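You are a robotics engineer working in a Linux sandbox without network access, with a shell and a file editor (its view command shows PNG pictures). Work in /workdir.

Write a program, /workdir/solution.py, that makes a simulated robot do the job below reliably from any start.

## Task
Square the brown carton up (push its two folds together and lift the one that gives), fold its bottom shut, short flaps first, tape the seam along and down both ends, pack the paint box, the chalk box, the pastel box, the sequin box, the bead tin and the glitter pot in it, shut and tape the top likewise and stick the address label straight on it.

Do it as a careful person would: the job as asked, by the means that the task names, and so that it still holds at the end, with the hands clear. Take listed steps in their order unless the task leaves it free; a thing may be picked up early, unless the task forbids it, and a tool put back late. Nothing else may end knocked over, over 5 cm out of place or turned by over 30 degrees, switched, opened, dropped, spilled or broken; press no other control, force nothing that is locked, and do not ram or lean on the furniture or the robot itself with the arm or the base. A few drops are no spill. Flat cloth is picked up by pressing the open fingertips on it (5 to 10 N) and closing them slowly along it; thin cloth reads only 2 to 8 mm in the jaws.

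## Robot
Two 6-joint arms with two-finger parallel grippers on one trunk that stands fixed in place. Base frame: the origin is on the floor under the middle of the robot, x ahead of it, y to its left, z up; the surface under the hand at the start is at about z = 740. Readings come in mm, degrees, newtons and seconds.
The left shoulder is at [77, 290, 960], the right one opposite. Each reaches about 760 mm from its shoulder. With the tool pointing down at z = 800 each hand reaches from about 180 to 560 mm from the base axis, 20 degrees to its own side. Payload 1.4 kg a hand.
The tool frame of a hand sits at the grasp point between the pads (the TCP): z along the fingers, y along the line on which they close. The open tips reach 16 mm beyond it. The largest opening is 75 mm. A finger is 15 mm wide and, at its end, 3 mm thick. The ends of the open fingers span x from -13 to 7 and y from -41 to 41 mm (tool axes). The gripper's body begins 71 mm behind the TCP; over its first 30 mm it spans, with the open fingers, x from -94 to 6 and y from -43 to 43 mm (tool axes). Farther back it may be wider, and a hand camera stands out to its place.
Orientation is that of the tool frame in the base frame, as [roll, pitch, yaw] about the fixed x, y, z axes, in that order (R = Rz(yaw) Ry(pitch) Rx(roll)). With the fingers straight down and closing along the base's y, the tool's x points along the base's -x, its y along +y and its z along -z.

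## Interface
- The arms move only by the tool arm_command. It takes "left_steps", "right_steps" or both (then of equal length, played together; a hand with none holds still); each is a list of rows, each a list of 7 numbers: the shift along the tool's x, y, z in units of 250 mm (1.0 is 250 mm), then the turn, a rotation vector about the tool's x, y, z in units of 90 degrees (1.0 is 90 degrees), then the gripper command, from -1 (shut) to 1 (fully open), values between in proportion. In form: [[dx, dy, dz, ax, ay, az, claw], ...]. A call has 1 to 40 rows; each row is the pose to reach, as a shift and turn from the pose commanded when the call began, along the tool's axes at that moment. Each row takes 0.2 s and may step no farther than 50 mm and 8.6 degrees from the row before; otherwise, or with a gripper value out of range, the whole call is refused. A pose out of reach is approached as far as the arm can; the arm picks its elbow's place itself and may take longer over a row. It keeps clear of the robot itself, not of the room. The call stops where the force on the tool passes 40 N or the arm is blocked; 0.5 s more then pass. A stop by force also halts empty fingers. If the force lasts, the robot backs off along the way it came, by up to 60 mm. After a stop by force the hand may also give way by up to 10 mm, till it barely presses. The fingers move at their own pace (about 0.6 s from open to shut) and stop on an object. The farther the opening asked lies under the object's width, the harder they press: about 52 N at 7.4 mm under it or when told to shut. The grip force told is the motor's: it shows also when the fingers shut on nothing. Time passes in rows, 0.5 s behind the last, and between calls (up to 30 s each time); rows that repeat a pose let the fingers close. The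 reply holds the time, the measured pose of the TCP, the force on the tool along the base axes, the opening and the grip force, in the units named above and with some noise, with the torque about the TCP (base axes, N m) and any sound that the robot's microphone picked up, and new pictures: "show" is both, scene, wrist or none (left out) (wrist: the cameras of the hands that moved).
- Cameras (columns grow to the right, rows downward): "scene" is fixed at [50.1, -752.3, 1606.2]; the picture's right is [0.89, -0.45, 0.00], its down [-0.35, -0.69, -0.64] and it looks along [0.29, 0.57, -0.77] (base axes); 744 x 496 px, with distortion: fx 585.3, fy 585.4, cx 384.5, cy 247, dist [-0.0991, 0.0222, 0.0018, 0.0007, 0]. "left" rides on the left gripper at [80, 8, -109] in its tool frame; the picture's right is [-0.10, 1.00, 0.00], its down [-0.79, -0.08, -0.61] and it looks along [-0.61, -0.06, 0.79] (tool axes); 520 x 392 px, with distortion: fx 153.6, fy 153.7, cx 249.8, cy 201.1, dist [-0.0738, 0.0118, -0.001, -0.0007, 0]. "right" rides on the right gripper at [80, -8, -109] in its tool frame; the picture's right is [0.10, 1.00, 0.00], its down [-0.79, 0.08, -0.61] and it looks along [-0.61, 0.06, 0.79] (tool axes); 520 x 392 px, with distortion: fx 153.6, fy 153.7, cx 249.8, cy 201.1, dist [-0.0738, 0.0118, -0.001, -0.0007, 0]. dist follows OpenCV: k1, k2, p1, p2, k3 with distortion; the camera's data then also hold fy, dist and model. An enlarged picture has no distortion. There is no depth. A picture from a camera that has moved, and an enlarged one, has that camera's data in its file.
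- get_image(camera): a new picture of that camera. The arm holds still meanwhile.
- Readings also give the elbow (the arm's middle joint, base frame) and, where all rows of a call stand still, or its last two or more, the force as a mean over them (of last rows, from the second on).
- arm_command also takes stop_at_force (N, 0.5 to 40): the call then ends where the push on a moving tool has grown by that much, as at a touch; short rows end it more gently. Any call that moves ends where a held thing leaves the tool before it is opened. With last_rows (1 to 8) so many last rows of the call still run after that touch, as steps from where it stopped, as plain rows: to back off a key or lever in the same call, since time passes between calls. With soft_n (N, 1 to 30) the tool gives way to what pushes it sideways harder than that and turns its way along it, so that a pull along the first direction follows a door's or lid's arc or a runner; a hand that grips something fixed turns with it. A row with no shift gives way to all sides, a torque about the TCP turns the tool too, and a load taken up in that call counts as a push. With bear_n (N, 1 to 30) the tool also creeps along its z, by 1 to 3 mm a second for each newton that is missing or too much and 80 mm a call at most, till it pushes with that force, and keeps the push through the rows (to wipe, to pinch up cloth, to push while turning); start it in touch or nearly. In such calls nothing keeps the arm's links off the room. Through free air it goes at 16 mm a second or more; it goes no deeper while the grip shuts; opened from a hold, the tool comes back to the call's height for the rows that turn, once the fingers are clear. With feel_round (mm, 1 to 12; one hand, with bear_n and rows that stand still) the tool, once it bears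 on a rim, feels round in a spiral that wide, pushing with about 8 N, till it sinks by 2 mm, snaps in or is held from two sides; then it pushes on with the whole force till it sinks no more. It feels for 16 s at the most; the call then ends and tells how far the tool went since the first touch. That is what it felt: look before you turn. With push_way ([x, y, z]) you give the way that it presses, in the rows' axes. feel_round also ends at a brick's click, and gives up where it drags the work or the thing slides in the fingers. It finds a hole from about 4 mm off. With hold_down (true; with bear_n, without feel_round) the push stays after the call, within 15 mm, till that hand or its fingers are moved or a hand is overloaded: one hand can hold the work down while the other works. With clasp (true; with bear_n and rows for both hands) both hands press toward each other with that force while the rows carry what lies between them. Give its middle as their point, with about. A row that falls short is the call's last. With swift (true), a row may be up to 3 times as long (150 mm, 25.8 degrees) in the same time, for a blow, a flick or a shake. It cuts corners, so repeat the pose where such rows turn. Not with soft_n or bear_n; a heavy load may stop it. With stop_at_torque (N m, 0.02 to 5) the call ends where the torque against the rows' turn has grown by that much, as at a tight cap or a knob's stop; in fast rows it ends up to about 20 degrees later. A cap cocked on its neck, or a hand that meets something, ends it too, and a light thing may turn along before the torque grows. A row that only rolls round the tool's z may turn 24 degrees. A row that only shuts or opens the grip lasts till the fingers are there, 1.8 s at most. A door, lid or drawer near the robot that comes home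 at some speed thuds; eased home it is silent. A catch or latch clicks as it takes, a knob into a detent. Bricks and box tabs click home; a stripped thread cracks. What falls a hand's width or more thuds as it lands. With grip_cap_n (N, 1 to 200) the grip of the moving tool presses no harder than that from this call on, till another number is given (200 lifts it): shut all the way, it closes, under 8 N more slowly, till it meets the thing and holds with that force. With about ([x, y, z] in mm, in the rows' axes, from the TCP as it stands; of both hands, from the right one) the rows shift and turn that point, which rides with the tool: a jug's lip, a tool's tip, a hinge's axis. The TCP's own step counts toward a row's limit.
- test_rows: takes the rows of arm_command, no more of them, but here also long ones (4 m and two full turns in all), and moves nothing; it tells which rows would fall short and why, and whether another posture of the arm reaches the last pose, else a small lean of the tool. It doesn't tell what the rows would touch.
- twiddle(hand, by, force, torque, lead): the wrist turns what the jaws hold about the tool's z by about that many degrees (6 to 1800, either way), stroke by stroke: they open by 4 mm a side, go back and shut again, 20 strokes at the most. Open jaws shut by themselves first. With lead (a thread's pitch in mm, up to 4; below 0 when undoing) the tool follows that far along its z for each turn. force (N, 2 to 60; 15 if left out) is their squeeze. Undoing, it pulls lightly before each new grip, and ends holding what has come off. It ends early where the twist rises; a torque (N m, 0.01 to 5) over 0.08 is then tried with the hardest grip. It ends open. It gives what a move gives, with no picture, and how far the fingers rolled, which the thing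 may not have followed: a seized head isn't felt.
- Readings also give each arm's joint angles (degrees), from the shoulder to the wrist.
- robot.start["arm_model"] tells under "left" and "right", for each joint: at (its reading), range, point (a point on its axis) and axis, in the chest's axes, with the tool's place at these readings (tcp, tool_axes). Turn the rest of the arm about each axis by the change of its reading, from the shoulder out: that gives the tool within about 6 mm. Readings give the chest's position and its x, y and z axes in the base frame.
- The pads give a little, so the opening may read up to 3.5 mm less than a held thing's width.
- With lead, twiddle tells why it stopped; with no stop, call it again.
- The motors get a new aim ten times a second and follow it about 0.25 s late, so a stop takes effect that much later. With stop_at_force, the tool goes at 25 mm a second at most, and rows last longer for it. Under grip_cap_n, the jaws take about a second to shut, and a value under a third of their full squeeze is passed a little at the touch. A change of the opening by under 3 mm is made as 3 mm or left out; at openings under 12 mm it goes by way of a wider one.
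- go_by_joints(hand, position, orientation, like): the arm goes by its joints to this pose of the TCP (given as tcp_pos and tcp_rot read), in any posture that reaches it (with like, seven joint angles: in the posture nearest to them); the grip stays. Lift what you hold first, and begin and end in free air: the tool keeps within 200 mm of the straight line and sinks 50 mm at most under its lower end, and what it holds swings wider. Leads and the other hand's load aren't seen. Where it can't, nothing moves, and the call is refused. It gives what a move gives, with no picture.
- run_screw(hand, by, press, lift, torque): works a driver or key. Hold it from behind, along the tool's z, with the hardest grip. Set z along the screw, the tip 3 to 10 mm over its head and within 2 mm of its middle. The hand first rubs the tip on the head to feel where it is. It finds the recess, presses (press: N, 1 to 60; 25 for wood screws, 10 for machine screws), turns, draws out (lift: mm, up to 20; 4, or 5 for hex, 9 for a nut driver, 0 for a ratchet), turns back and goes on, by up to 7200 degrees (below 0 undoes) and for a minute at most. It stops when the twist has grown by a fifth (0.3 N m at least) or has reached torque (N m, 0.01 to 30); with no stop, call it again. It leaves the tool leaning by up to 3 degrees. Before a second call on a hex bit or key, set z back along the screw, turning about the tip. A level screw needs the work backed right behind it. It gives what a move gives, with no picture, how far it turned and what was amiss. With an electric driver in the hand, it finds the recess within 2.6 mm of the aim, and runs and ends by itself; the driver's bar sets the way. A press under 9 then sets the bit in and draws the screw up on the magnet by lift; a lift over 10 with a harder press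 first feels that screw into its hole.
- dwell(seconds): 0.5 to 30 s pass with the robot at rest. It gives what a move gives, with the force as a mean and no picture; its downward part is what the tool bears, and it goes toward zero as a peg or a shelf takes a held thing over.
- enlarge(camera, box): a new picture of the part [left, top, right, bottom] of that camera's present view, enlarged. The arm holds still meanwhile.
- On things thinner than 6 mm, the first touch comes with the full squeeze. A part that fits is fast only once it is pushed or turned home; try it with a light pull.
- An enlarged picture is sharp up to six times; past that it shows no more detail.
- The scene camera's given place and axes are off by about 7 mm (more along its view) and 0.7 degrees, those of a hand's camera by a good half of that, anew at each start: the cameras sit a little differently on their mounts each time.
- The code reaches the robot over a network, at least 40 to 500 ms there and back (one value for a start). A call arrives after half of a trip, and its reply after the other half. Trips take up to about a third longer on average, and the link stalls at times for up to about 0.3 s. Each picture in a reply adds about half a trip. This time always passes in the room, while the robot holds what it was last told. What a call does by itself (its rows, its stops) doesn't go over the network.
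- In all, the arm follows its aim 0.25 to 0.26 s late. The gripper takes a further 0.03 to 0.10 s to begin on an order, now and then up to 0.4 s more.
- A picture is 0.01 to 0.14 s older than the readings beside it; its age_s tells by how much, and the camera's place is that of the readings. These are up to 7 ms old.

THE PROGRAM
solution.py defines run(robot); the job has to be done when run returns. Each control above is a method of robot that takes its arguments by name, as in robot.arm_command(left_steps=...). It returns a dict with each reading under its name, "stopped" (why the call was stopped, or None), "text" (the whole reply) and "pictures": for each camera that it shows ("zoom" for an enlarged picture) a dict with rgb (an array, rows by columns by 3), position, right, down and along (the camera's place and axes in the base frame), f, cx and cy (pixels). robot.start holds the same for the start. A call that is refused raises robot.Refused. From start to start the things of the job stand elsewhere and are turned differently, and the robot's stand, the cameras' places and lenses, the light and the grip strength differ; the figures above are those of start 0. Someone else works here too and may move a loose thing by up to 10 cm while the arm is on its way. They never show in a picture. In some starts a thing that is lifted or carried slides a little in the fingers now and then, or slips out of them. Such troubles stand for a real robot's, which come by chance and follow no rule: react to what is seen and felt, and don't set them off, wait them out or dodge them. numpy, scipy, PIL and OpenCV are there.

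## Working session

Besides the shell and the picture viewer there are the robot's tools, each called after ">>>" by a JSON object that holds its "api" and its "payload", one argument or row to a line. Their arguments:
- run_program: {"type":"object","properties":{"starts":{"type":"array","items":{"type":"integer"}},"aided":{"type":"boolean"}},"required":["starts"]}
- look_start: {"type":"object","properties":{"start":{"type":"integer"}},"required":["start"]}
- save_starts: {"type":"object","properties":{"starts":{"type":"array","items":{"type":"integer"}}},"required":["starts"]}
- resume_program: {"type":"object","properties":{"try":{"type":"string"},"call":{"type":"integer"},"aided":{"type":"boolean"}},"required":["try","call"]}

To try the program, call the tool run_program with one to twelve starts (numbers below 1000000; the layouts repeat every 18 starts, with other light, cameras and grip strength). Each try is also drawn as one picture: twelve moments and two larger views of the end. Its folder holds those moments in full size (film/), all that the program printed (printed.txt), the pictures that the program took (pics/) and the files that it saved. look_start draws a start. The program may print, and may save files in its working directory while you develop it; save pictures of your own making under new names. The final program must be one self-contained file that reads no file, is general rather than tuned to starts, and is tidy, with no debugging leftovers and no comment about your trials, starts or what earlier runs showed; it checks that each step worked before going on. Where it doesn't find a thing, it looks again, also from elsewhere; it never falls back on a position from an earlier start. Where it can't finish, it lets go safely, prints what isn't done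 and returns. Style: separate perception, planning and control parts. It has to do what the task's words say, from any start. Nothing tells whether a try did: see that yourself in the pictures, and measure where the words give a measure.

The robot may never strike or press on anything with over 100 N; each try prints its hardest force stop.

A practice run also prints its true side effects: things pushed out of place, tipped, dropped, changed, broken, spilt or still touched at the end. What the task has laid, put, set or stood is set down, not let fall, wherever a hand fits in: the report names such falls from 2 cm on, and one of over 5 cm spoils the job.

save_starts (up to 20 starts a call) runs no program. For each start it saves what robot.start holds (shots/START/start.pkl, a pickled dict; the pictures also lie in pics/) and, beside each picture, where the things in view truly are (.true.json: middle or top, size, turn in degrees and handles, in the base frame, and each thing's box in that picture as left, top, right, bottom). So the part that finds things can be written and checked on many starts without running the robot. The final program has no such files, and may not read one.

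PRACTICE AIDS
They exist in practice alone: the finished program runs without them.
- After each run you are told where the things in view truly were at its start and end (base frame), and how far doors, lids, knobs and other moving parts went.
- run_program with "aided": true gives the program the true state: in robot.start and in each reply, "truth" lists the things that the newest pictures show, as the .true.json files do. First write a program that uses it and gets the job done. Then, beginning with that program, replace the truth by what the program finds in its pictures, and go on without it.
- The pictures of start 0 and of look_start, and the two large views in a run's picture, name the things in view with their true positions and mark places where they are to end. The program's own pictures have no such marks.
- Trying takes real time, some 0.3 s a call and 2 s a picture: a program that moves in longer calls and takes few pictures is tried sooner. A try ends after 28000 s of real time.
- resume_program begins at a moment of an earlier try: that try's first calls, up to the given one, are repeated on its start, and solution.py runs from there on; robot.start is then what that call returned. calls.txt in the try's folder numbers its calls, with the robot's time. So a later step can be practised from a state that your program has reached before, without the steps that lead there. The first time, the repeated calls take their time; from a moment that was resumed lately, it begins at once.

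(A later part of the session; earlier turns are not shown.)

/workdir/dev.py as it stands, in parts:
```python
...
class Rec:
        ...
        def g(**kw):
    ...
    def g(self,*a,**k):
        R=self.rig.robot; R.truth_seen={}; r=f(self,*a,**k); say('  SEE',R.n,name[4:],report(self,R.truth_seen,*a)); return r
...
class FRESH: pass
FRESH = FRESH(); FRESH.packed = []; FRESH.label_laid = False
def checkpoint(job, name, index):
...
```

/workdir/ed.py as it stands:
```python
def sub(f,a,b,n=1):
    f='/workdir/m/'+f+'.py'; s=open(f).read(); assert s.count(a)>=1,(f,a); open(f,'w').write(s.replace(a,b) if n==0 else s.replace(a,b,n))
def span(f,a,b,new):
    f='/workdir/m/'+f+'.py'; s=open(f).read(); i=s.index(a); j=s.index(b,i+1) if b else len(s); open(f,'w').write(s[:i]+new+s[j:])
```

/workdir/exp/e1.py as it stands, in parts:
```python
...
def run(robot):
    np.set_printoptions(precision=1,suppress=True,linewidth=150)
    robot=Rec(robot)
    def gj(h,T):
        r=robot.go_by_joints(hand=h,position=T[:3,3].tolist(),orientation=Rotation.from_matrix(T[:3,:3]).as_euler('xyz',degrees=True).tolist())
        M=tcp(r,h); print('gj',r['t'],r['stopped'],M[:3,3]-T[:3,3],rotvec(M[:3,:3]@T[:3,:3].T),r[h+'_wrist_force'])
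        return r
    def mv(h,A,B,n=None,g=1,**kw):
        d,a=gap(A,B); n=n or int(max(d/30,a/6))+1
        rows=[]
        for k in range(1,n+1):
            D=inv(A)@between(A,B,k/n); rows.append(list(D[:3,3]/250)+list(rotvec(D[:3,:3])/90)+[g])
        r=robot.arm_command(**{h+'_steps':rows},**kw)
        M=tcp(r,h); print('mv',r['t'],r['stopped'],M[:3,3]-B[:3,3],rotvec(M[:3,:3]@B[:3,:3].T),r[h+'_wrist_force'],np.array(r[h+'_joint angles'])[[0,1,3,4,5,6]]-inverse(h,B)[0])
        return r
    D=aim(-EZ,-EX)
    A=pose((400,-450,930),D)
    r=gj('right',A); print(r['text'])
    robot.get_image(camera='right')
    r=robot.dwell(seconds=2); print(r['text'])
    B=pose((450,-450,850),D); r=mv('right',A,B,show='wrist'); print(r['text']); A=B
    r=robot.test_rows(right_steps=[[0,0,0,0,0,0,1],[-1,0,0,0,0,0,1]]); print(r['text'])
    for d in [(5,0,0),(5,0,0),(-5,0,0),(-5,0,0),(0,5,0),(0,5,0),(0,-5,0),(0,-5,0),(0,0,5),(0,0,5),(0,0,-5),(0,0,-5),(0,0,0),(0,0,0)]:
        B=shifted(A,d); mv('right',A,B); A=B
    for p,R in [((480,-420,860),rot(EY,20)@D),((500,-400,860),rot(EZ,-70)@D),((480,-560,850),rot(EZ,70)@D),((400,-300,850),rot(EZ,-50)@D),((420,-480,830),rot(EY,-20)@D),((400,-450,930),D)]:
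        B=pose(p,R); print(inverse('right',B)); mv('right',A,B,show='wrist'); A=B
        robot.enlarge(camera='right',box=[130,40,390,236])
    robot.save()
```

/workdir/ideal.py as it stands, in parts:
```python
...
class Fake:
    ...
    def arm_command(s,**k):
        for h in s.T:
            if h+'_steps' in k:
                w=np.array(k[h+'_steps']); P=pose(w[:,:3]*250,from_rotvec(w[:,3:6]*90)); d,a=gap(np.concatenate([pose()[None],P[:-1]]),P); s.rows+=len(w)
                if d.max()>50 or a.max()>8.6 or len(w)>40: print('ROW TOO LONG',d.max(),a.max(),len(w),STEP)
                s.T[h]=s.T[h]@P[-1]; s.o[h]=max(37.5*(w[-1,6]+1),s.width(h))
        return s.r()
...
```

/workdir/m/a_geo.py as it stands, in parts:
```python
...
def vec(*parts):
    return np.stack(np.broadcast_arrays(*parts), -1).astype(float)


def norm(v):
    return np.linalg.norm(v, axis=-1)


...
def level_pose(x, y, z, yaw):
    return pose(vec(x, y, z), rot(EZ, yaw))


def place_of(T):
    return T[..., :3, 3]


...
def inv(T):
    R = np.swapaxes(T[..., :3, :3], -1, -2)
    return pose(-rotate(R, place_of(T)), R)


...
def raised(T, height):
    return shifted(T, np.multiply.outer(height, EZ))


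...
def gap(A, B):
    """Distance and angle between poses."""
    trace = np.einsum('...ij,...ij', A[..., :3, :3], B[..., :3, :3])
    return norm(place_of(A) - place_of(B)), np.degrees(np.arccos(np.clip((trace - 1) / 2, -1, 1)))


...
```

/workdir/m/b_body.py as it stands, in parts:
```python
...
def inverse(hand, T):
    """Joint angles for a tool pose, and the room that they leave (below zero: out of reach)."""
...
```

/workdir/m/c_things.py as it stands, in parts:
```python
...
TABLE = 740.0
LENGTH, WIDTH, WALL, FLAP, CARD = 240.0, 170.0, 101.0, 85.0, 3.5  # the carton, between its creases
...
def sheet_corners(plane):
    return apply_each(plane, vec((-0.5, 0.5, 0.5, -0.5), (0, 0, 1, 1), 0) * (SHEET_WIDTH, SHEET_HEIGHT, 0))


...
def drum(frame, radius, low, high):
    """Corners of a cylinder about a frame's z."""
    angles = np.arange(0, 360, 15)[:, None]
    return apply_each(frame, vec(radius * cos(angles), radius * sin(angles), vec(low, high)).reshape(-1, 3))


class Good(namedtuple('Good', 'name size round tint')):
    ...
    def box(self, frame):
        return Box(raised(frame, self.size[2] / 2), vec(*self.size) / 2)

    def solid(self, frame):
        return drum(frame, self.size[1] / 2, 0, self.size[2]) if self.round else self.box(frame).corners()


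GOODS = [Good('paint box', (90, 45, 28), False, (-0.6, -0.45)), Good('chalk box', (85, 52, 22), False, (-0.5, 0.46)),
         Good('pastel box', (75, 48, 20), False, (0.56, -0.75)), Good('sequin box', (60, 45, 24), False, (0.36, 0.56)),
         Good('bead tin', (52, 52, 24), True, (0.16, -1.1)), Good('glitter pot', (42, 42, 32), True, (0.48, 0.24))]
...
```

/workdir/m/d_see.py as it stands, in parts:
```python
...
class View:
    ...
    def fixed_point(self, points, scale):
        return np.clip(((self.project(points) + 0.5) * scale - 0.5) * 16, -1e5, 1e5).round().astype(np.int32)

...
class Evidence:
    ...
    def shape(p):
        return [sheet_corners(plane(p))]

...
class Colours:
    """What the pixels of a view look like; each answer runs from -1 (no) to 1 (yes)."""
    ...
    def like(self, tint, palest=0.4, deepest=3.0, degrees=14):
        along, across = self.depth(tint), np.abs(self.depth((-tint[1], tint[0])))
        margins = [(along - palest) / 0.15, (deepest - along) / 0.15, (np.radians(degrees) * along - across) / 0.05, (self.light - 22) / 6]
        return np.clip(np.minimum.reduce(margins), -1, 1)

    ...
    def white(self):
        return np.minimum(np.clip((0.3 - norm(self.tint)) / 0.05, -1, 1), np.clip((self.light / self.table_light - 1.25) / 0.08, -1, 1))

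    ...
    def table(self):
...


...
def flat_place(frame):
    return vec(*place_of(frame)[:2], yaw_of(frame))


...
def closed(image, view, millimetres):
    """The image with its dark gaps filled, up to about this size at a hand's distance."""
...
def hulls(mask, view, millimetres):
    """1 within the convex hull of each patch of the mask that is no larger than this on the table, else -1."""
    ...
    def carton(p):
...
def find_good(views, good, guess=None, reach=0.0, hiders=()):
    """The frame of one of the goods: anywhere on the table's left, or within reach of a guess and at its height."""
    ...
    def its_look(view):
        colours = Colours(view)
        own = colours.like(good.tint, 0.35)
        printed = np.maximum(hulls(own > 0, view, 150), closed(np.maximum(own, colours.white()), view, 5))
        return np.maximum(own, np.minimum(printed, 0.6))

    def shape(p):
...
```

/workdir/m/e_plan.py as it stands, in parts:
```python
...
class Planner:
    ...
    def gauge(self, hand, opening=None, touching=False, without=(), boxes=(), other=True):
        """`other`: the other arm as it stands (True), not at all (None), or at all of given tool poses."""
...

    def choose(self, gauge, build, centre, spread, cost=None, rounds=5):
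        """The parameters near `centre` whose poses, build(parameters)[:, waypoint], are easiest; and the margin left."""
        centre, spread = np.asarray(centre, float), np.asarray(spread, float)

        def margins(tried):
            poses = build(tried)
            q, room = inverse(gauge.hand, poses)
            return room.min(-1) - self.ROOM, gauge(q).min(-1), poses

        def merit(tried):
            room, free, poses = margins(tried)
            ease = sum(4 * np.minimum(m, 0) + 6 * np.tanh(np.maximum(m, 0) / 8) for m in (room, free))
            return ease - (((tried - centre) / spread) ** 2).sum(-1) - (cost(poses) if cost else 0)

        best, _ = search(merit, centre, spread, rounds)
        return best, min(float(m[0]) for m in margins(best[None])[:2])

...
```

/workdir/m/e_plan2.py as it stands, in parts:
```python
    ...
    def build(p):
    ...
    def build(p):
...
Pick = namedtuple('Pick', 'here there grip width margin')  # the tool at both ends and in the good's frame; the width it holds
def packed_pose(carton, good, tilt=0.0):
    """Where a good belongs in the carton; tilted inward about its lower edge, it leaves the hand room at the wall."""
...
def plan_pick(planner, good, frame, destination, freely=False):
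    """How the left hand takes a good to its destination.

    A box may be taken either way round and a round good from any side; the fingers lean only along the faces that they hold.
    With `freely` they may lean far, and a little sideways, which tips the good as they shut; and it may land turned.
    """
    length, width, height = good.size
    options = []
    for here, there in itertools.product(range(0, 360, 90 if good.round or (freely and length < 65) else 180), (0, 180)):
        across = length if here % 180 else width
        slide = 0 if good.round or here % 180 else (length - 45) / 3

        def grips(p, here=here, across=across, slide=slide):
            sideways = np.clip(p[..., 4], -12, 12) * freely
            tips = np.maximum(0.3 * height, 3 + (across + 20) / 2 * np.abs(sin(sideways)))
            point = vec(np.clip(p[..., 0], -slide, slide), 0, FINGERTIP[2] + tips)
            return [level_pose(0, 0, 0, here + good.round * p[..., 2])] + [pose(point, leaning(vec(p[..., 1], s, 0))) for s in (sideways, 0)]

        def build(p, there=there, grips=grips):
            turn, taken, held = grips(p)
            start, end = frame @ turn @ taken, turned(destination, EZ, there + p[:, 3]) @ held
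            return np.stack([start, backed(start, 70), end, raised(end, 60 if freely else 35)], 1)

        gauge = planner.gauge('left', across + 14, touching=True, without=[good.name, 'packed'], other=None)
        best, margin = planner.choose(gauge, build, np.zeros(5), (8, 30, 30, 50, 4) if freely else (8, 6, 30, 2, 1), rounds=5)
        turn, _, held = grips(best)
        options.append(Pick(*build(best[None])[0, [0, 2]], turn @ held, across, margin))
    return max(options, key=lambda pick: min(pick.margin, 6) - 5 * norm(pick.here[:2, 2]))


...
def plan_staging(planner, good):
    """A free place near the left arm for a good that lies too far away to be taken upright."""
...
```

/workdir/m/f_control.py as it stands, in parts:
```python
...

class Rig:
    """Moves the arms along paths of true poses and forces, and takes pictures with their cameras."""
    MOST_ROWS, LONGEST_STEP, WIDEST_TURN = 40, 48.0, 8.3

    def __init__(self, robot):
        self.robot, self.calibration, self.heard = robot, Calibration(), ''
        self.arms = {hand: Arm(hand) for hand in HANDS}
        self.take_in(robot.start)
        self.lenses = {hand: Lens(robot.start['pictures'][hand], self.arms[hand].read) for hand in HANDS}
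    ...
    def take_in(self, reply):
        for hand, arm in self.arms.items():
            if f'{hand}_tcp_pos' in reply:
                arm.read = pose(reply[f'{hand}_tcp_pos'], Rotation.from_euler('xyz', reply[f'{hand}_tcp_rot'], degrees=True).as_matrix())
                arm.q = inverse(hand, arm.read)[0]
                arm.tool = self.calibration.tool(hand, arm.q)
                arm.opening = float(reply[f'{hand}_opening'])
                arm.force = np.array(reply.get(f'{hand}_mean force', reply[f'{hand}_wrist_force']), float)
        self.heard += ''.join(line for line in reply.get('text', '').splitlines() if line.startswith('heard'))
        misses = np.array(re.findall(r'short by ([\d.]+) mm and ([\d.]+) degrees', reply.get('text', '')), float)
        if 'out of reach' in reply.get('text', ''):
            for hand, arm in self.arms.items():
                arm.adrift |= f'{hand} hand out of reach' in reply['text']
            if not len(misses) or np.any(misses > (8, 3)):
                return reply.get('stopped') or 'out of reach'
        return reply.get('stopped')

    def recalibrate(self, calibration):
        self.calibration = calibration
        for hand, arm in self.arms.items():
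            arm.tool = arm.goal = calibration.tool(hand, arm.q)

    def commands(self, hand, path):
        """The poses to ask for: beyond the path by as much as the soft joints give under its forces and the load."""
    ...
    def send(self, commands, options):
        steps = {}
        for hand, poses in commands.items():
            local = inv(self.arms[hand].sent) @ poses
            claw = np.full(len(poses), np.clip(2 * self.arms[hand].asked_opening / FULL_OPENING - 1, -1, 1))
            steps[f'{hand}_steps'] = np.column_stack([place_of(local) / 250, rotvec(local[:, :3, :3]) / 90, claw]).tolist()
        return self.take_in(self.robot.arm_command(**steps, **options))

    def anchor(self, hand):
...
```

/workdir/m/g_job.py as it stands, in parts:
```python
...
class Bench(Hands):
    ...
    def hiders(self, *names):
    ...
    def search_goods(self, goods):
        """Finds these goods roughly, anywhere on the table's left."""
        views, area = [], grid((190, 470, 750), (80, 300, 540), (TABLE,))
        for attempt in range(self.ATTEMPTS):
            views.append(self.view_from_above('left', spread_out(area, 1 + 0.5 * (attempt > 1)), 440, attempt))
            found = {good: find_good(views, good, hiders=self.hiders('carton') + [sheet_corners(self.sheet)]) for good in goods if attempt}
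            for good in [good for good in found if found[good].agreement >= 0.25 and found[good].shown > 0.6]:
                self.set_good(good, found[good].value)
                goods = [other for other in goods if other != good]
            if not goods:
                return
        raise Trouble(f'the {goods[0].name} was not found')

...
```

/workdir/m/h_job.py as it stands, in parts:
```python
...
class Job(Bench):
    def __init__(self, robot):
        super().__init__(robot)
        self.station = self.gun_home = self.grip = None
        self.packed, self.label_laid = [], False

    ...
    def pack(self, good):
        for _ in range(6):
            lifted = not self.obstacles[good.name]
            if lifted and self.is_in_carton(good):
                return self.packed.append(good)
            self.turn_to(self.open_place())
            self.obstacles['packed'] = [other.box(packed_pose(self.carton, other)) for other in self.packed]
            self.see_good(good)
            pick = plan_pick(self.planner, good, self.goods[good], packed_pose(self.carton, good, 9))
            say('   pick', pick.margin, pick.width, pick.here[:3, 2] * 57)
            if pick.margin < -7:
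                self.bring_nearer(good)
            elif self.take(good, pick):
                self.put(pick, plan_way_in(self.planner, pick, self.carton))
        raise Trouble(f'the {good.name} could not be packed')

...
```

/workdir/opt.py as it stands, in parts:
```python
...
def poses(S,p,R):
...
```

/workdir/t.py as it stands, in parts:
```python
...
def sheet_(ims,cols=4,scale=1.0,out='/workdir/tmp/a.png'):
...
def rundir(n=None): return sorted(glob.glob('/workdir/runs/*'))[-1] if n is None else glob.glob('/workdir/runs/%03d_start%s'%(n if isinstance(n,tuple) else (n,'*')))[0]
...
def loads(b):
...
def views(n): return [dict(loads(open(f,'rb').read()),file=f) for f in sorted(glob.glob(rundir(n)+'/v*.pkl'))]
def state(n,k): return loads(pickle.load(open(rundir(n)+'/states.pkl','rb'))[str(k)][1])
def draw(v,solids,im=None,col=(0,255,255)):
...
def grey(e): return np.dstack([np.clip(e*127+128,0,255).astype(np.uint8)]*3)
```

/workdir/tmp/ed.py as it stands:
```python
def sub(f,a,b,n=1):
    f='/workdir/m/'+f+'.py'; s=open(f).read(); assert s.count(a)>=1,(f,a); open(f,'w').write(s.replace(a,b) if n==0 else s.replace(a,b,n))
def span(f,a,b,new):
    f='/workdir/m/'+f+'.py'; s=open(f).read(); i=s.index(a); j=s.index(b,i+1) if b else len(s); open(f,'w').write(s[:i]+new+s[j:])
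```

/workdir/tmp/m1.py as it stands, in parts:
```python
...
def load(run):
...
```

```bash
cd /workdir && grep "SEE.*sequin" runs/087_start40/dev.txt | cut -c1-90; grep "SEE.*chalk" runs/087_start53/dev.txt | cut -c1-90; ./py - <<'E'
from ed import *
sub('e_plan2',"""        turn, _, held = grips(best)
        options.append(Pick(*build(best[None])[0, [0, 2]], turn @ held, across, margin))
""","""        (turn, _, held), poses = grips(best), build(best[None])[0]
        options.append(Pick(*poses[[0, 2]], turn @ held, across, min(margin, 3 * planner.reach('left', poses))))
""")
sub('e_plan',"""    def choose(self, gauge,""","""    def reach(self, hand, poses):
        \"\"\"The margin that these poses leave to the joints' ends and to the robot's body.\"\"\"
        q, room = inverse(hand, poses)
        return min(room.min() - self.ROOM, self.gauge(hand, 0, touching=True, without=self.obstacles, other=None)(q).min())

    def choose(self, gauge,""")
span('f_control',"        misses = np.array(re.findall(","    def recalibrate(","""        return reply.get('stopped')

""")
sub('f_control',"""        return self.take_in(self.robot.arm_command(**steps, **options))
""","""        reply = self.robot.arm_command(**steps, **options)
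        short = [hand for hand in commands if f'{hand} hand out of reach' in reply['text']]
        for hand in short:
            self.arms[hand].adrift = True
        return self.take_in(reply) or ('out of reach' if any(far_short(reply['text'], commands[hand]) for hand in short) else None)
""")
sub('f_control',"""class Rig:""","""def far_short(text, poses):
    \"\"\"Whether a call that told of a row out of reach has ended well short of the last of its poses.\"\"\"
    misses = re.findall(r'row (\\d+):[^)]*short by ([\\d.]+) mm and ([\\d.]+) degrees', text)
    return not misses or any(np.any(vec(*gap(poses[int(row) - 1], poses[-1])) + np.array(miss, float) > (8, 3)) for row, *miss in misses)


class Rig:""")
sub('h_job',"""            if pick.margin < -7:
""","""            self.reaches[good] += 1
            if pick.margin < min(3 * self.reaches[good] - 10, 0):
""")
sub('h_job',"self.packed, self.label_laid = [], False","self.packed, self.reaches, self.label_laid = [], dict.fromkeys(GOODS, 0), False")
sub('../dev',"FRESH.packed = [];","FRESH.packed = []; FRESH.reaches = dict.fromkeys(GOODS, 0);")
E
grep -h "out of reach, app" runs/08[2-7]*/dev.txt | grep -v "meet the other" | cut -c1-200 | tail -6; cat > tmp/q.py <<'E'
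from t import *
for s,st,gi in ((36,9,1),(52,13,5),(40,11,3),(50,9,1),(51,12,4)):
    j=state((87,s),st)[0]; g=GOODS[gi]; j.obstacles['packed']=[o.box(packed_pose(j.carton,o)) for o in j.packed]
    p=plan_pick(j.planner,g,j.goods[g],packed_pose(j.carton,g,9)); p2=plan_pick(j.planner,g,j.goods[g],plan_staging(j.planner,g),True)
    print(s,g.name,flat_place(j.goods[g]),'%.1f %.1f'%(p.margin,p2.margin),p2.here[:3,2]*57,p2.width,far_short('left hand out of reach, x: row 1 (row 1: the arm would meet the robot; short by 5.0 mm and 0.0 degrees)',np.stack([p.here,p.here])))
E
./py - < tmp/q.py
```

```text
  SEE 451 good sequin box [586.5 117.7 130.6] err [-2.5  4.7  1.6]
  SEE 465 good sequin box [508.8 139.5 139.7] err [-2.2  2.5 -0.3]
  SEE 420 good chalk box [339.9 333.8   4.6] err [-3.1  4.8  0.6]
  SEE 434 good chalk box [299.2 305.5  12.9] err [-1.8  4.5 -0.1]
  ! 528 arm_command right hand out of reach, approached as far as the arm can: row 1 (row 1: the arm can't take that pose from this posture; short by 0.0 mm and 3.0 degrees)
  ! 631 arm_command right hand out of reach, approached as far as the arm can: row 1 (row 1: the arm can't take that pose from this posture; short by 0.0 mm and 3.0 degrees)
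  ! 383 arm_command left hand out of reach, approached as far as the arm can: row 4 (row 4: the arm would meet the robot's body; short by 5.0 mm and 0.0 degrees)
  ! 399 arm_command left hand out of reach, approached as far as the arm can: row 4 (row 4: the arm would meet the robot's body; short by 9.0 mm and 0.0 degrees)
  ! 414 arm_command left hand out of reach, approached as far as the arm can: row 4 (row 4: the arm would meet the robot's body; short by 9.0 mm and 0.0 degrees)
  ! 429 arm_command left hand out of reach, approached as far as the arm can: row 4 (row 4: the arm would meet the robot's body; short by 9.0 mm and 0.0 degrees)
36 chalk box [224.  128.7 132.4] -26.4 -3.1 [-11.2  -5.3 -55.6] 52 False
52 glitter pot [638.1 311.7  14.4] -9.8 13.8 [ 28.9   4.2 -49. ] 42 False
40 sequin box [581.3 117.4 134.5] -46.3 5.9 [ 11.9  11.2 -54.6] 60 False
50 chalk box [223.7 116.4 155.6] -19.2 -1.2 [-15.2  -5.1 -54.7] 52 False
51 bead tin [719.1 272.3  -3.4] -75.8 7.7 [ 42.3  -3.9 -38.1] 52 False
```

```bash
cd /workdir && grep -h -B1 -A2 "can't take that pose" runs/08[2-7]*/dev.txt | sed 's/ \+/ /g' | cut -c1-110 | head -16; ./py - <<'E'
from t import *
for f in glob.glob('runs/08[2-7]*/log.pkl'):
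    for n,name,kw,r in pickle.load(open(f,'rb')):
        if 'out of reach' in r['text'] and name=='arm_command': print(f[5:16],n,len(kw.get('left_steps') or kw.get('right_steps')),r['stopped'],[l[l.find('can:')+4:][:130] for l in r['text'].split('\n') if 'out of reach' in l])
E
```

```text
 mv 319 r [ 393. -519. 753.] err [-9. -2. 3.] 3d F [-1. 1. 3.] w [0. 0. 0.] o 21.8
 ! 320 arm_command right hand out of reach, approached as far as the arm can: row 1 (row 1: the arm can't take
 mv 320 r [ 392. -520. 754.] err [-10. -2. 4.] 3d F [ 0. 0. -0.] w [0. 0. 0.] o 51.9
 mv 321 r [ 403. -516. 818.] err [ 2. 2. -4.] 4d F [ 0. 0. -1.] w [0. 0. 0.] o 51.9
--
 mv 423 r [ 382. -520. 752.] err [-9. 0. 4.] 2d F [-1. 1. 3.] w [0. 0. 0.] o 21.8
 ! 424 arm_command right hand out of reach, approached as far as the arm can: row 1 (row 1: the arm can't take
 mv 424 r [ 381. -520. 753.] err [-10. -0. 4.] 3d F [-0. 0. -0.] w [0. 0. 0.] o 51.9
 mv 425 r [ 392. -518. 816.] err [ 2. 1. -5.] 3d F [-2. 0. -1.] w [0. 0. 0.] o 51.9
--
 mv 527 r [ 372. -519. 752.] err [-10. 0. 3.] 3d F [-3. 2. 5.] w [0. 0. 0.] o 21.8
 ! 528 arm_command right hand out of reach, approached as far as the arm can: row 1 (row 1: the arm can't take
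 mv 528 r [ 371. -519. 753.] err [-11. -0. 4.] 3d F [-0. 0. 0.] w [0. 0. 0.] o 51.9
 mv 529 r [ 385. -517. 818.] err [ 3. 1. -3.] 3d F [ 4. -3. -1.] w [0. 0. 0.] o 51.9
--
 mv 630 r [ 363. -519. 752.] err [-9. -0. 4.] 3d F [-4. 2. 5.] w [0. 0. 0.] o 21.8
087_start53 700 16 None [' row 15 (row 15: the arm would meet the other arm; short by 9.0 mm and 1.0 degrees)']
082_start6/ 628 16 None [' row 14 (row 14: the arm would meet the other arm; short by 7.0 mm and 1.0 degrees)']
087_start41 635 15 None [' row 11 (row 11: the arm would meet the other arm; short by 11.0 mm and 2.0 degrees)']
087_start41 721 15 None [' row 11 (row 11: the arm would meet the other arm; short by 11.0 mm and 2.0 degrees)']
087_start41 808 15 None [' row 10 (row 10: the arm would meet the other arm; short by 8.0 mm and 1.0 degrees)']
086_start25 320 4 None [" row 1 (row 1: the arm can't take that pose from this posture; short by 0.0 mm and 3.0 degrees)"]
086_start25 424 4 None [" row 1 (row 1: the arm can't take that pose from this posture; short by 0.0 mm and 3.0 degrees)"]
086_start25 528 4 None [" row 1 (row 1: the arm can't take that pose from this posture; short by 0.0 mm and 3.0 degrees)"]
086_start25 631 4 None [" row 1 (row 1: the arm can't take that pose from this posture; short by 0.0 mm and 3.0 degrees)"]
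086_start18 141 12 None [" row 7 (row 7: the arm would meet the robot's body; short by 3.0 mm and 3.0 degrees)"]
087_start36 383 10 None [" row 4 (row 4: the arm would meet the robot's body; short by 5.0 mm and 0.0 degrees)"]
087_start36 399 10 None [" row 4 (row 4: the arm would meet the robot's body; short by 9.0 mm and 0.0 degrees)"]
087_start36 414 10 None [" row 4 (row 4: the arm would meet the robot's body; short by 9.0 mm and 0.0 degrees)"]
087_start36 429 10 None [" row 4 (row 4: the arm would meet the robot's body; short by 9.0 mm and 0.0 degrees)"]
086_start35 310 19 None [' row 1 (row 1: the arm would meet the other arm; short by 7.0 mm and 1.0 degrees)']
```

```bash
cd /workdir && sed -n '/^def find_good/,/^def /p' m/d_see.py | tail -n +21; cat > tmp/q.py <<'E'
from t import *
vs=[v for v in views((87,46)) if v['tag']=='1']; j=state((87,46),'e')[0]
L=[v['view'] for v in vs if v['view'].hand=='left'][1:5]; g=GOODS[2]; ims=[]
hid=j.hiders('carton')+[sheet_corners(j.sheet)]
for n in (2,3,4): f=find_good(L[:n],g,hiders=hid); print(flat_place(f.value),f[1:])
T=level_pose(310,254,TABLE,59)
for v in L:
    c=Colours(v); u=v.fixed_point(place_of(raised(T,10))[None],1)[0]//16; u=np.clip(np.ravel(u),60,np.array(v.rgb.shape[1::-1])-60); sl=np.s_[u[1]-60:u[1]+60,u[0]-60:u[0]+60]
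    ims+= [draw(v,[g.solid(T)])[sl],grey(c.like(g.tint,0.35))[sl]]
    m=(c.like(g.tint,0.35,degrees=30)>0)[sl]; print(np.median(c.tint[sl][m],0).round(2).tolist(),v.white)
sheet_(ims,4,2)
E
./py - < tmp/q.py
```

```text
    def fit(place):
        starts = place + sweep_over((-12, 0, 12), (-12, 0, 12), (0,) if good.round else range(0, 180, 15))
        found = locate(views, [(its_look, shape)], starts, (7, 7, 10), hiders)
        solids = shape(found.value[None])
        coloured = sum(e.sums(solids)[0] for e in own) / max(sum(e.sums(solids, e.seen)[0] for e in own), 1)
        return Found(lying(found.value, height), min(found.agreement, 4 * coloured), found.shown)

    places = sweep_over(range(150, 800, 15), range(-150, 600, 15), (0,))
    if guess is not None:
        places = flat_place(guess) * (1, 1, 0) + sweep_over(*[np.arange(-reach, reach + 1, 12)] * 2, (0,))
    colours = [Colours(view) for view in views]
    own, table = ([Evidence(view, np.maximum(marks(c), 0), hiders, 0.25) for view, c in zip(views, colours)]
                  for marks in (lambda c: c.like(good.tint, 0.55), Colours.table))
    merits = np.subtract(*shares(own)) * (shares(table)[1] + 0.05)
    fits = [fit(place) for place in likeliest(places, merits, 50, 2 if guess is None else 1)]
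    return max(fits, key=lambda found: found.agreement * min(found.shown, 0.5))


def find_gun(views, guess=None, hiders=()):
[310.2 256.2  64.3] (0.04192649362558022, 0.8725490009083468)
[310.8 257.5  60.3] (0.036740865295698664, 0.8958333134651184)
[308.2 257.5  64.5] (0.03918490054087983, 0.9079861044883728)
[0.3799999952316284, -0.3199999928474426] [ 0.1 -0.1]
[0.4099999964237213, -0.3799999952316284] [ 0.1 -0.1]
[0.3799999952316284, -0.36000001430511475] [ 0.1 -0.1]
[0.3799999952316284, -0.44999998807907104] [ 0.1 -0.1]
```

View /workdir/tmp/a.png

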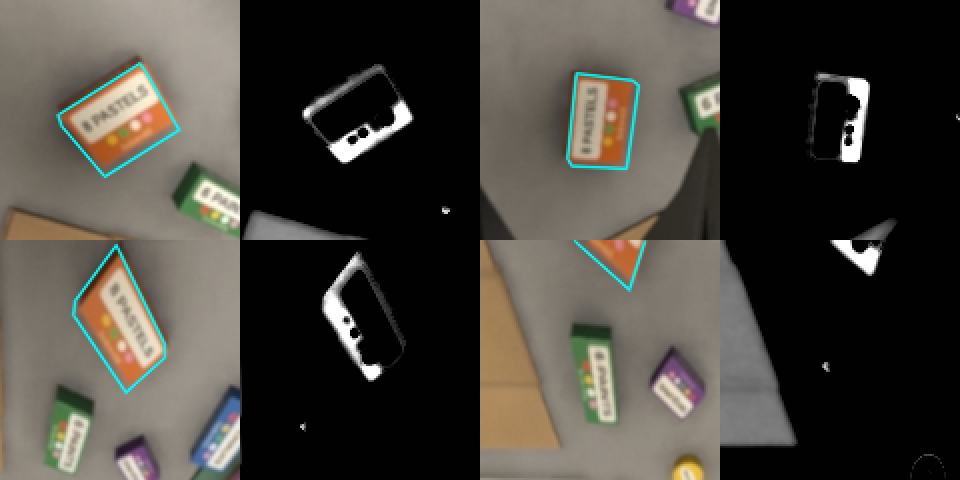

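```bash
cd /workdir && grep -n "^def hulls" -A14 m/d_see.py; grep -n "^def closed" -A6 m/d_see.py; grep -n "^def locate" -A26 m/d_see.py; cat >> tmp/q.py <<'E'
ims=[]
for v in L[:2]:
    c=Colours(v); u=np.ravel(v.fixed_point(place_of(raised(T,10))[None],1)[0]//16); sl=np.s_[u[1]-60:u[1]+60,u[0]-60:u[0]+60]; own=c.like(g.tint,0.35)
    ims+=[grey(x)[sl] for x in (c.white(),hulls(own>0,v,150),closed(np.maximum(own,c.white()),v,5),c.table())]; print(c.table_light,c.light[sl].max(),c.tint[sl][c.light[sl]>0.95*c.light[sl].max()].mean(0).tolist())
sheet_(ims,4,1.5)
E
./py - < tmp/q.py | tail -2
```

```text
353:def hulls(mask, view, millimetres):
354-    """1 within the convex hull of each patch of the mask that is no larger than this on the table, else -1."""
355-    image = np.full(mask.shape, -1, np.float32)
356-    for contour in cv2.findContours(mask.astype(np.uint8), cv2.RETR_EXTERNAL, cv2.CHAIN_APPROX_SIMPLE)[0]:
357-        if np.ptp(view.on_plane(contour[:, 0], pose(TABLE * EZ)), axis=0).max() < millimetres:
358-            fill(image, 16 * contour, 1)
359-    return image
360-
361-
362-def sweep_over(xs, ys, yaws, *rest):
363-    return np.array(list(itertools.product(xs, ys, yaws, *rest)), float)
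364-
365-
366-# ---------------------------------------------------------------------------------------------- finding the things
367-AROUND = range(-100, 101, 25)  # how far from its last place a thing is looked for
347:def closed(image, view, millimetres):
348-    """The image with its dark gaps filled, up to about this size at a hand's distance."""
349-    size = int(millimetres * view.matrix[0, 0] / 300) // 2 * 2 + 3
350-    return cv2.morphologyEx(image.astype(np.float32), cv2.MORPH_CLOSE, cv2.getStructuringElement(cv2.MORPH_ELLIPSE, (size, size)))
351-
352-
353-def hulls(mask, view, millimetres):
319:def locate(views, terms, starts, spread, hiders=(), sweeps=(), pull=0.0):
320-    """The parameters that fit the views best, searched for near the likeliest of `starts`.
321-
322-    Each term is a function that marks pixels of a view, and one that gives the shape which should cover them.
323-    `sweeps` names parameters with all the values to try for them; `pull` holds parameters near those of the first start.
324-    """
325-    starts, spread = np.atleast_2d(starts).astype(float), np.asarray(spread, float)
326-    images = [[marks(view) for view in views] for marks, _ in terms]
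327-    rough, fine = ([[Evidence(view, image, hiders, scale) for view, image in zip(views, some)] for some in images] for scale in (0.25, 0.75))
328-
329-    def merit_by(evidences):
330-        merits = [covering(some, shape) for some, (_, shape) in zip(evidences, terms)]
331-        return lambda tried: sum(merit(tried) for merit in merits) - (pull * np.abs(tried - starts[0])).sum(-1)
332-
333-    merit = merit_by(rough)
334-    best, _ = max((search(merit, start, spread, 9, 96) for start in likeliest(starts, merit(starts), 30, 3)), key=lambda f: f[1])
335-    for share in (0.6, 0.3) if sweeps else ():
336-        for index, values in sweeps:
337-            tried = np.tile(best, (len(values) + 1, 1))
338-            tried[1:, index] = values
339-            best = tried[np.argmax(merit(tried))]
340-        best, _ = search(merit, best, share * spread, 7, 96)
341-    best, _ = search(merit_by(fine), best, spread / 5, 8, 64)
342-    solids = terms[0][1](best[None])
343-    agreed, shown, whole = np.transpose([(e.sums(solids)[0], e.sums(solids, e.seen)[0], e.area(solids)) for e in fine[0]])
344-    return Found(best, float(agreed.sum() / max(shown.sum(), 1)), float(np.max(shown / np.maximum(whole, 1))))
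345-
149.93268 238.03374 [-0.013605971820652485, -0.021733280271291733]
128.33907 223.92433 [-0.016081247478723526, 0.02146664634346962]
```

View /workdir/tmp/a.png

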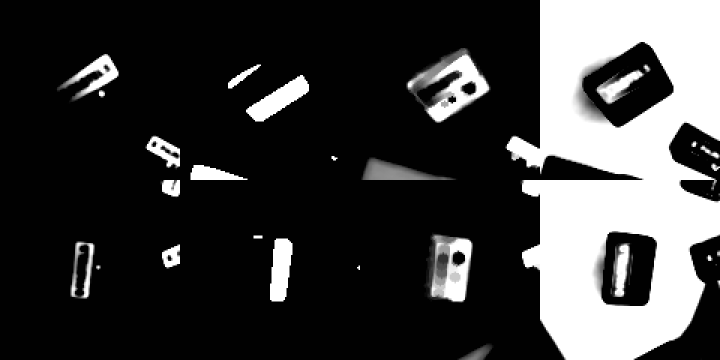

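```bash
cd /workdir && cp m/d_see.py tmp/d_see_old.py && ./py - <<'E'
from ed import *
sub('d_see',"""        printed = np.maximum(hulls(own > 0, view, 150), closed(np.maximum(own, colours.white()), view, 5))
        return np.maximum(own, np.minimum(printed, 0.6))
""","""        printed = closed(np.maximum(own, colours.white()), view, 5)
        return np.maximum(own, np.minimum(np.max([printed, hulls(own > 0, view, 150), hulls(printed > -0.4, view, 150)], 0), 0.6))
""")
E
cat > tmp/ev.py <<'E'
from t import *
if sys.argv[1]=='old': exec(open('/workdir/tmp/d_see_old.py').read())
A={g.name:[] for g in GOODS}; W={g.name:[] for g in GOODS}; B={g.name:[] for g in GOODS}
for r,s in [(87,s) for s in (36,37,39,40,41,44,46,48,50,51,52,53)]+[(86,s) for s in (18,20,21,26,33)]:
    vs=[loads(open(f,'rb').read()) for f in sorted(glob.glob(rundir((r,s))+'/v0[3-6]*.pkl'))]; vs=[v for v in vs if v['tag']=='1']
    try: j=state((r,s),2)[0]
    except KeyError: j=state((r,s),'e')[0]
    T={}; [T.update(v['truth']) for v in vs]
    L=[v['view'] for v in vs if v['view'].hand=='left'][1:3]; hid=j.hiders('carton')+[sheet_corners(j.sheet)]
    for g in GOODS:
        f=find_good(L,g,hiders=hid); e=norm(place_of(f.value)[:2]-T[g.name]['centre'][:2]) if g.name in T else 0
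        (A if e<15 else W)[g.name].append((round(f.agreement,2),s,round(e)))
for n in A: print(n,'low',sorted(A[n])[:3],'med',np.median([a[0] for a in A[n]]),'err',np.mean([a[2] for a in A[n]]).round(1),'wrong',W[n])
E
(./py tmp/ev.py old > tmp/o1.txt 2>&1 &  ./py tmp/ev.py new > tmp/o2.txt 2>&1; wait) ; cat tmp/o1.txt; echo; cat tmp/o2.txt
```

```text
paint box low [(np.float32(0.25), 20, 4), (np.float32(0.32), 26, 5), (0.4, 36, 3)] med 0.455 err 5.6 wrong [(np.float32(0.32), 18, 26)]
chalk box low [(np.float32(0.26), 51, 3), (0.34, 33, 2), (0.42, 20, 2)] med 0.53 err 4.4 wrong []
pastel box low [(0.04, 46, 2), (0.3, 36, 2), (0.31, 20, 2)] med 0.38 err 4.1 wrong []
sequin box low [(0.36, 51, 12), (0.37, 36, 3), (0.37, 46, 4)] med 0.48 err 7.1 wrong []
bead tin low [(0.52, 51, 7), (0.56, 20, 6), (0.58, 18, 7)] med 0.64 err 7.2 wrong []
glitter pot low [(0.73, 36, 4), (0.74, 37, 4), (0.76, 40, 11)] med 0.77 err 6.6 wrong []

paint box low [(np.float32(0.25), 20, 4), (np.float32(0.31), 26, 5), (np.float32(0.43), 36, 2)] med 0.515 err 5.6 wrong [(np.float32(0.32), 18, 26)]
chalk box low [(np.float32(0.27), 51, 4), (np.float32(0.36), 33, 1), (0.47, 36, 3)] med 0.550000011920929 err 4.5 wrong []
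pastel box low [(0.32, 46, 4), (np.float32(0.33), 41, 9), (0.36, 20, 1)] med 0.44 err 4.3 wrong []
sequin box low [(0.36, 51, 9), (np.float32(0.37), 41, 9), (0.44, 36, 5)] med 0.52 err 7.4 wrong []
bead tin low [(0.56, 51, 8), (0.63, 20, 6), (0.63, 41, 12)] med 0.68 err 7.8 wrong []
glitter pot low [(0.75, 36, 3), (0.75, 37, 4), (0.77, 39, 14)] med 0.79 err 6.6 wrong []
```

```bash
cd /workdir && ./py - <<'E'
from ed import *
sub('d_see',"min(found.agreement, 4 * coloured)","min(found.agreement, 5 * coloured)")
sub('g_job',"found[good].agreement >= 0.25 and","found[good].agreement >= 0.28 - 0.03 * attempt and")
E
grep -h "last look" runs/087*/dev.txt | sed 's/.*\] \([0-9.-]*\) \([0-9.]*\) .*/\1/' | sort -n | head -5 | tr '\n' ' '; echo; for s in 37 39 40 41 44 48 50 51 52 53; do echo -n "$s: "; grep "   packed" runs/087_start$s/dev.txt | sed 's/np.float32//g; s/.*\] (*\([0-9.-]\{4\}\)[0-9e-]*)*, \([0-9.]\{3,4\}\)[0-9]*) /\1 /; s/ \+/ /g; s/\[ /[/g' | awk '{printf "%s ", $1}'; echo; done; grep -B5 "SOFT TROUBLE packed" runs/087_start40/dev.txt | grep packed | cut -c1-150
```

```text
0.44 0.48 0.51 0.51 0.53 
37: 0.58 0.53 0.43 0.69 0.78 0.80 
39: 0.56 0.59 0.22 0.65 0.69 0.82 0.74 
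40: 0.60 0.18 -0.0 0.17 0.60 0.60 0.79 0.83 
41: 0.56 0.44 0.04 0.62 0.64 0.82 0.83 
44: 0.52 0.57 0.39 0.68 0.81 0.77 
48: 0.65 0.64 0.56 0.64 0.82 0.79 
50: 0.56 0.47 0.54 0.53 0.81 0.80 
51: 0.57 0.40 0.30 0.38 0.55 0.81 0.75 
52: 0.63 0.52 0.36 0.56 0.81 0.74 
53: 0.63 0.63 0.52 0.63 0.83 0.81 
   packed [  0.5 -12.1   2.3] (-0.05121350536936227, 0.9311546774471507) [10.4 -2.9  5.1]
   packed [-43.5 -10.5  18.3] (np.float32(0.17905553), 0.9517060047059547) [-11.8 -41.   21.1]
  SOFT TROUBLE packed chalk box False True
```

```bash
cd /workdir && cat > tmp/q.py <<'E'
from t import *
import re
ims=[]
for s,gi,st in ((40,1,9),(41,2,10),(39,2,10),(51,2,10)):
    j=state((87,s),st+1)[0]; g=GOODS[gi]; vs=[loads(open(f,'rb').read()) for f in sorted(glob.glob(rundir((87,s))+'/v[34]*.pkl'))]; vs=[v for v in vs if v['tag']==str(st)]
    P=packed_pose(j.carton,g); k=max(i for i,v in enumerate(vs) if place_of(v['view'].pose)[2]<900)+1
    print(s,[('%.2f'%find_good([v['view']],g,P,12).agreement) for v in vs[k:]])
    v=vs[k]['view']; ims+=[cv2.resize(x,(300,225)) for x in (draw(v,[g.solid(P)]),grey(Colours(v).like(g.tint,0.35)))]
sheet_(ims,4)
E
./py - < tmp/q.py
```

```text
Traceback (most recent call last):
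  File "<stdin>", line 6, in <module>
ValueError: max() iterable argument is empty
```

View /workdir/tmp/a.png

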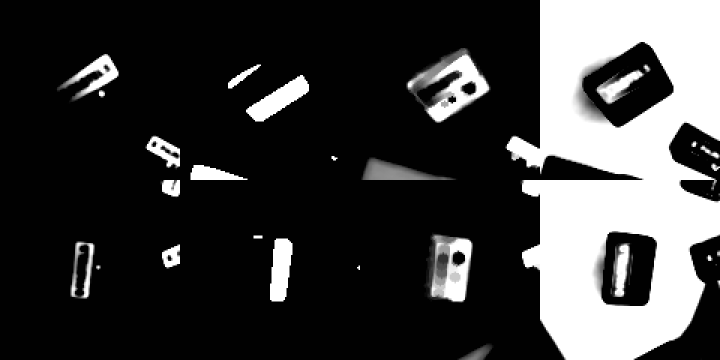

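```bash
cd /workdir && sed -i "s/k=max(i for i,v in enumerate(vs) if place_of(v\['view'\].pose)\[2\]<900)+1/k=1+int(np.argmin([place_of(v['view'].pose)[2] for v in vs]))/" tmp/q.py && ./py - < tmp/q.py
```

```text
40 ['0.23', '0.17', '0.19']
41 ['0.04', '0.62']
39 ['0.22', '0.65']
51 ['0.31', '0.39']
```

View /workdir/tmp/a.png

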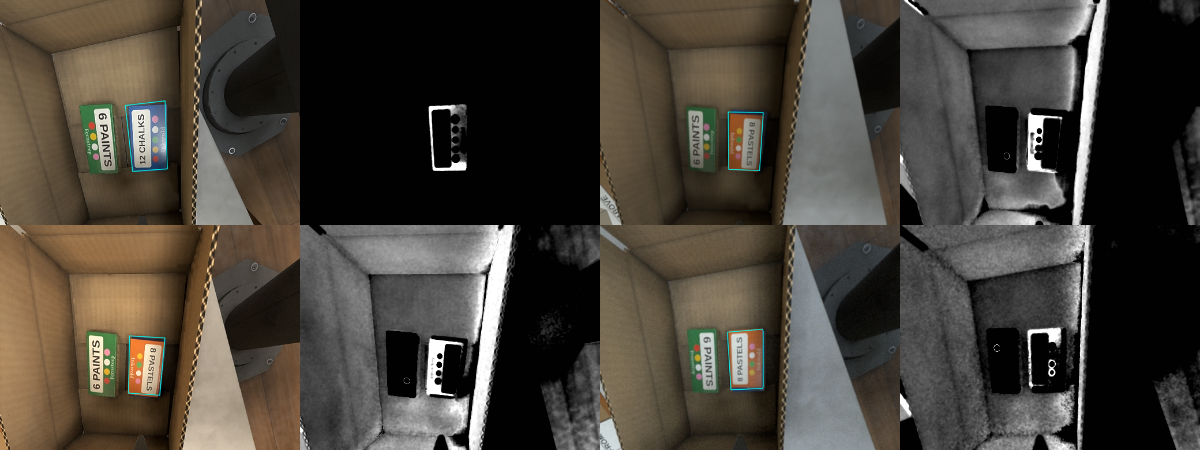

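```bash
cd /workdir && cat > tmp/ev.py <<'E'
from t import *
A={g.name:[] for g in GOODS}
for r,s in [(87,s) for s in (37,39,40,41,44,48,50,51,52,53)]:
    if sys.argv[1]=='table':
        vs=[loads(open(f,'rb').read()) for f in sorted(glob.glob(rundir((r,s))+'/v0[3-6]*.pkl'))]; vs=[v for v in vs if v['tag']=='1']; j=state((r,s),2)[0]
        L=[v['view'] for v in vs if v['view'].hand=='left'][1:3]; hid=j.hiders('carton')+[sheet_corners(j.sheet)]
        for g in GOODS:
            f=find_good(L,g,hiders=hid+[drum(j.goods[g],g.size[0]/2+22,0,40)]); A[g.name].append((round(float(f.agreement),2) if f.shown>0.6 else 0,s))
    else:
        al=[loads(open(f,'rb').read()) for f in sorted(glob.glob(rundir((r,s))+'/v[3-6]*.pkl'))]
        for i,g in enumerate(GOODS[1:]):
            v=[v for v in al if v['tag']==str(8+i)][-1]['view']; j=state((r,s),9+i)[0]; P=packed_pose(j.carton,g); f=find_good([v],g,P,110)
            inside=np.all(np.abs(place_of(inv(j.carton.frame)@f.value)[:2])<(WIDTH/2,LENGTH/2)); A[g.name].append((round(float(f.agreement),2)*inside,s))
for n in A: print(n,[(float(a),b) for a,b in sorted(A[n])[::-1][:4]])
E
(./py tmp/ev.py table > tmp/o1.txt 2>&1 &  ./py tmp/ev.py carton > tmp/o2.txt 2>&1; wait) ; cat tmp/o1.txt; echo; cat tmp/o2.txt
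```

```text
paint box [(0.0, 51), (0.0, 44), (0.0, 40), (0.0, 39)]
chalk box [(0.0, 53), (0.0, 52), (0.0, 51), (0.0, 50)]
pastel box [(0.63, 44), (0.41, 40), (0.28, 39), (0.24, 51)]
sequin box [(0.5, 48), (0.47, 51), (0.35, 53), (0.33, 39)]
bead tin [(0.09, 53), (0.09, 50), (0.07, 39), (0.06, 48)]
glitter pot [(0.1, 41), (0.1, 39), (0.08, 40), (0.06, 51)]

paint box []
chalk box [(0.0, 53), (0.0, 52), (0.0, 51), (0.0, 48)]
pastel box [(0.02, 39), (0.01, 51), (0.0, 53), (0.0, 52)]
sequin box [(-0.0, 53), (0.0, 52), (-0.0, 51), (0.0, 50)]
bead tin [(0.0, 51), (0.0, 50), (0.0, 37), (-0.05, 39)]
glitter pot [(0.07, 48), (0.06, 51), (0.04, 52), (0.04, 41)]
```

```bash
cd /workdir && wc -l m/*.py && cat mk && ls runs | tail -15
```

```text
   171 m/a_geo.py
   163 m/b_body.py
   146 m/c_things.py
   535 m/d_see.py
   196 m/e_plan.py
   429 m/e_plan2.py
   173 m/f_control.py
   271 m/g_job.py
   546 m/h_job.py
  2630 total
#!/bin/bash
# ./mk [extra.py ...]   env: R="run.start:state ..."  U=until
cd /workdir; cat m/*.py dev.py "$@" > solution.py
[ -n "$U" ] && echo "UNTIL = $U" >> solution.py
echo "VERBOSE = True" >> solution.py; [ -n "$W" ] && echo "WATCH = ($W); SNAP = ${SN:-0}" >> solution.py
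[ -n "$R" ] && python3 - $R <<'P'
import sys,pickle,zlib,base64,glob
out=[]
for a in sys.argv[1:]:
    t,k,*u=a.split(':'); t,s=(t+'.*').split('.')[:2]; d=glob.glob(f'/workdir/runs/{int(t):03d}_start{s}')[0]
    n,b=pickle.load(open(d+'/states.pkl','rb'))[k]
    out.append((n,base64.b64encode(zlib.compress(b)).decode(),int(u[0]) if u else None)); print('resume',d.split('/')[-1],n)
open('/workdir/solution.py','a').write('\nRESUMES=%r\n'%out)
P
python3 -m py_compile solution.py; date +%T
086_start33
086_start34
086_start35
087_start36
087_start37
087_start39
087_start40
087_start41
087_start44
087_start46
087_start48
087_start50
087_start51
087_start52
087_start53
```

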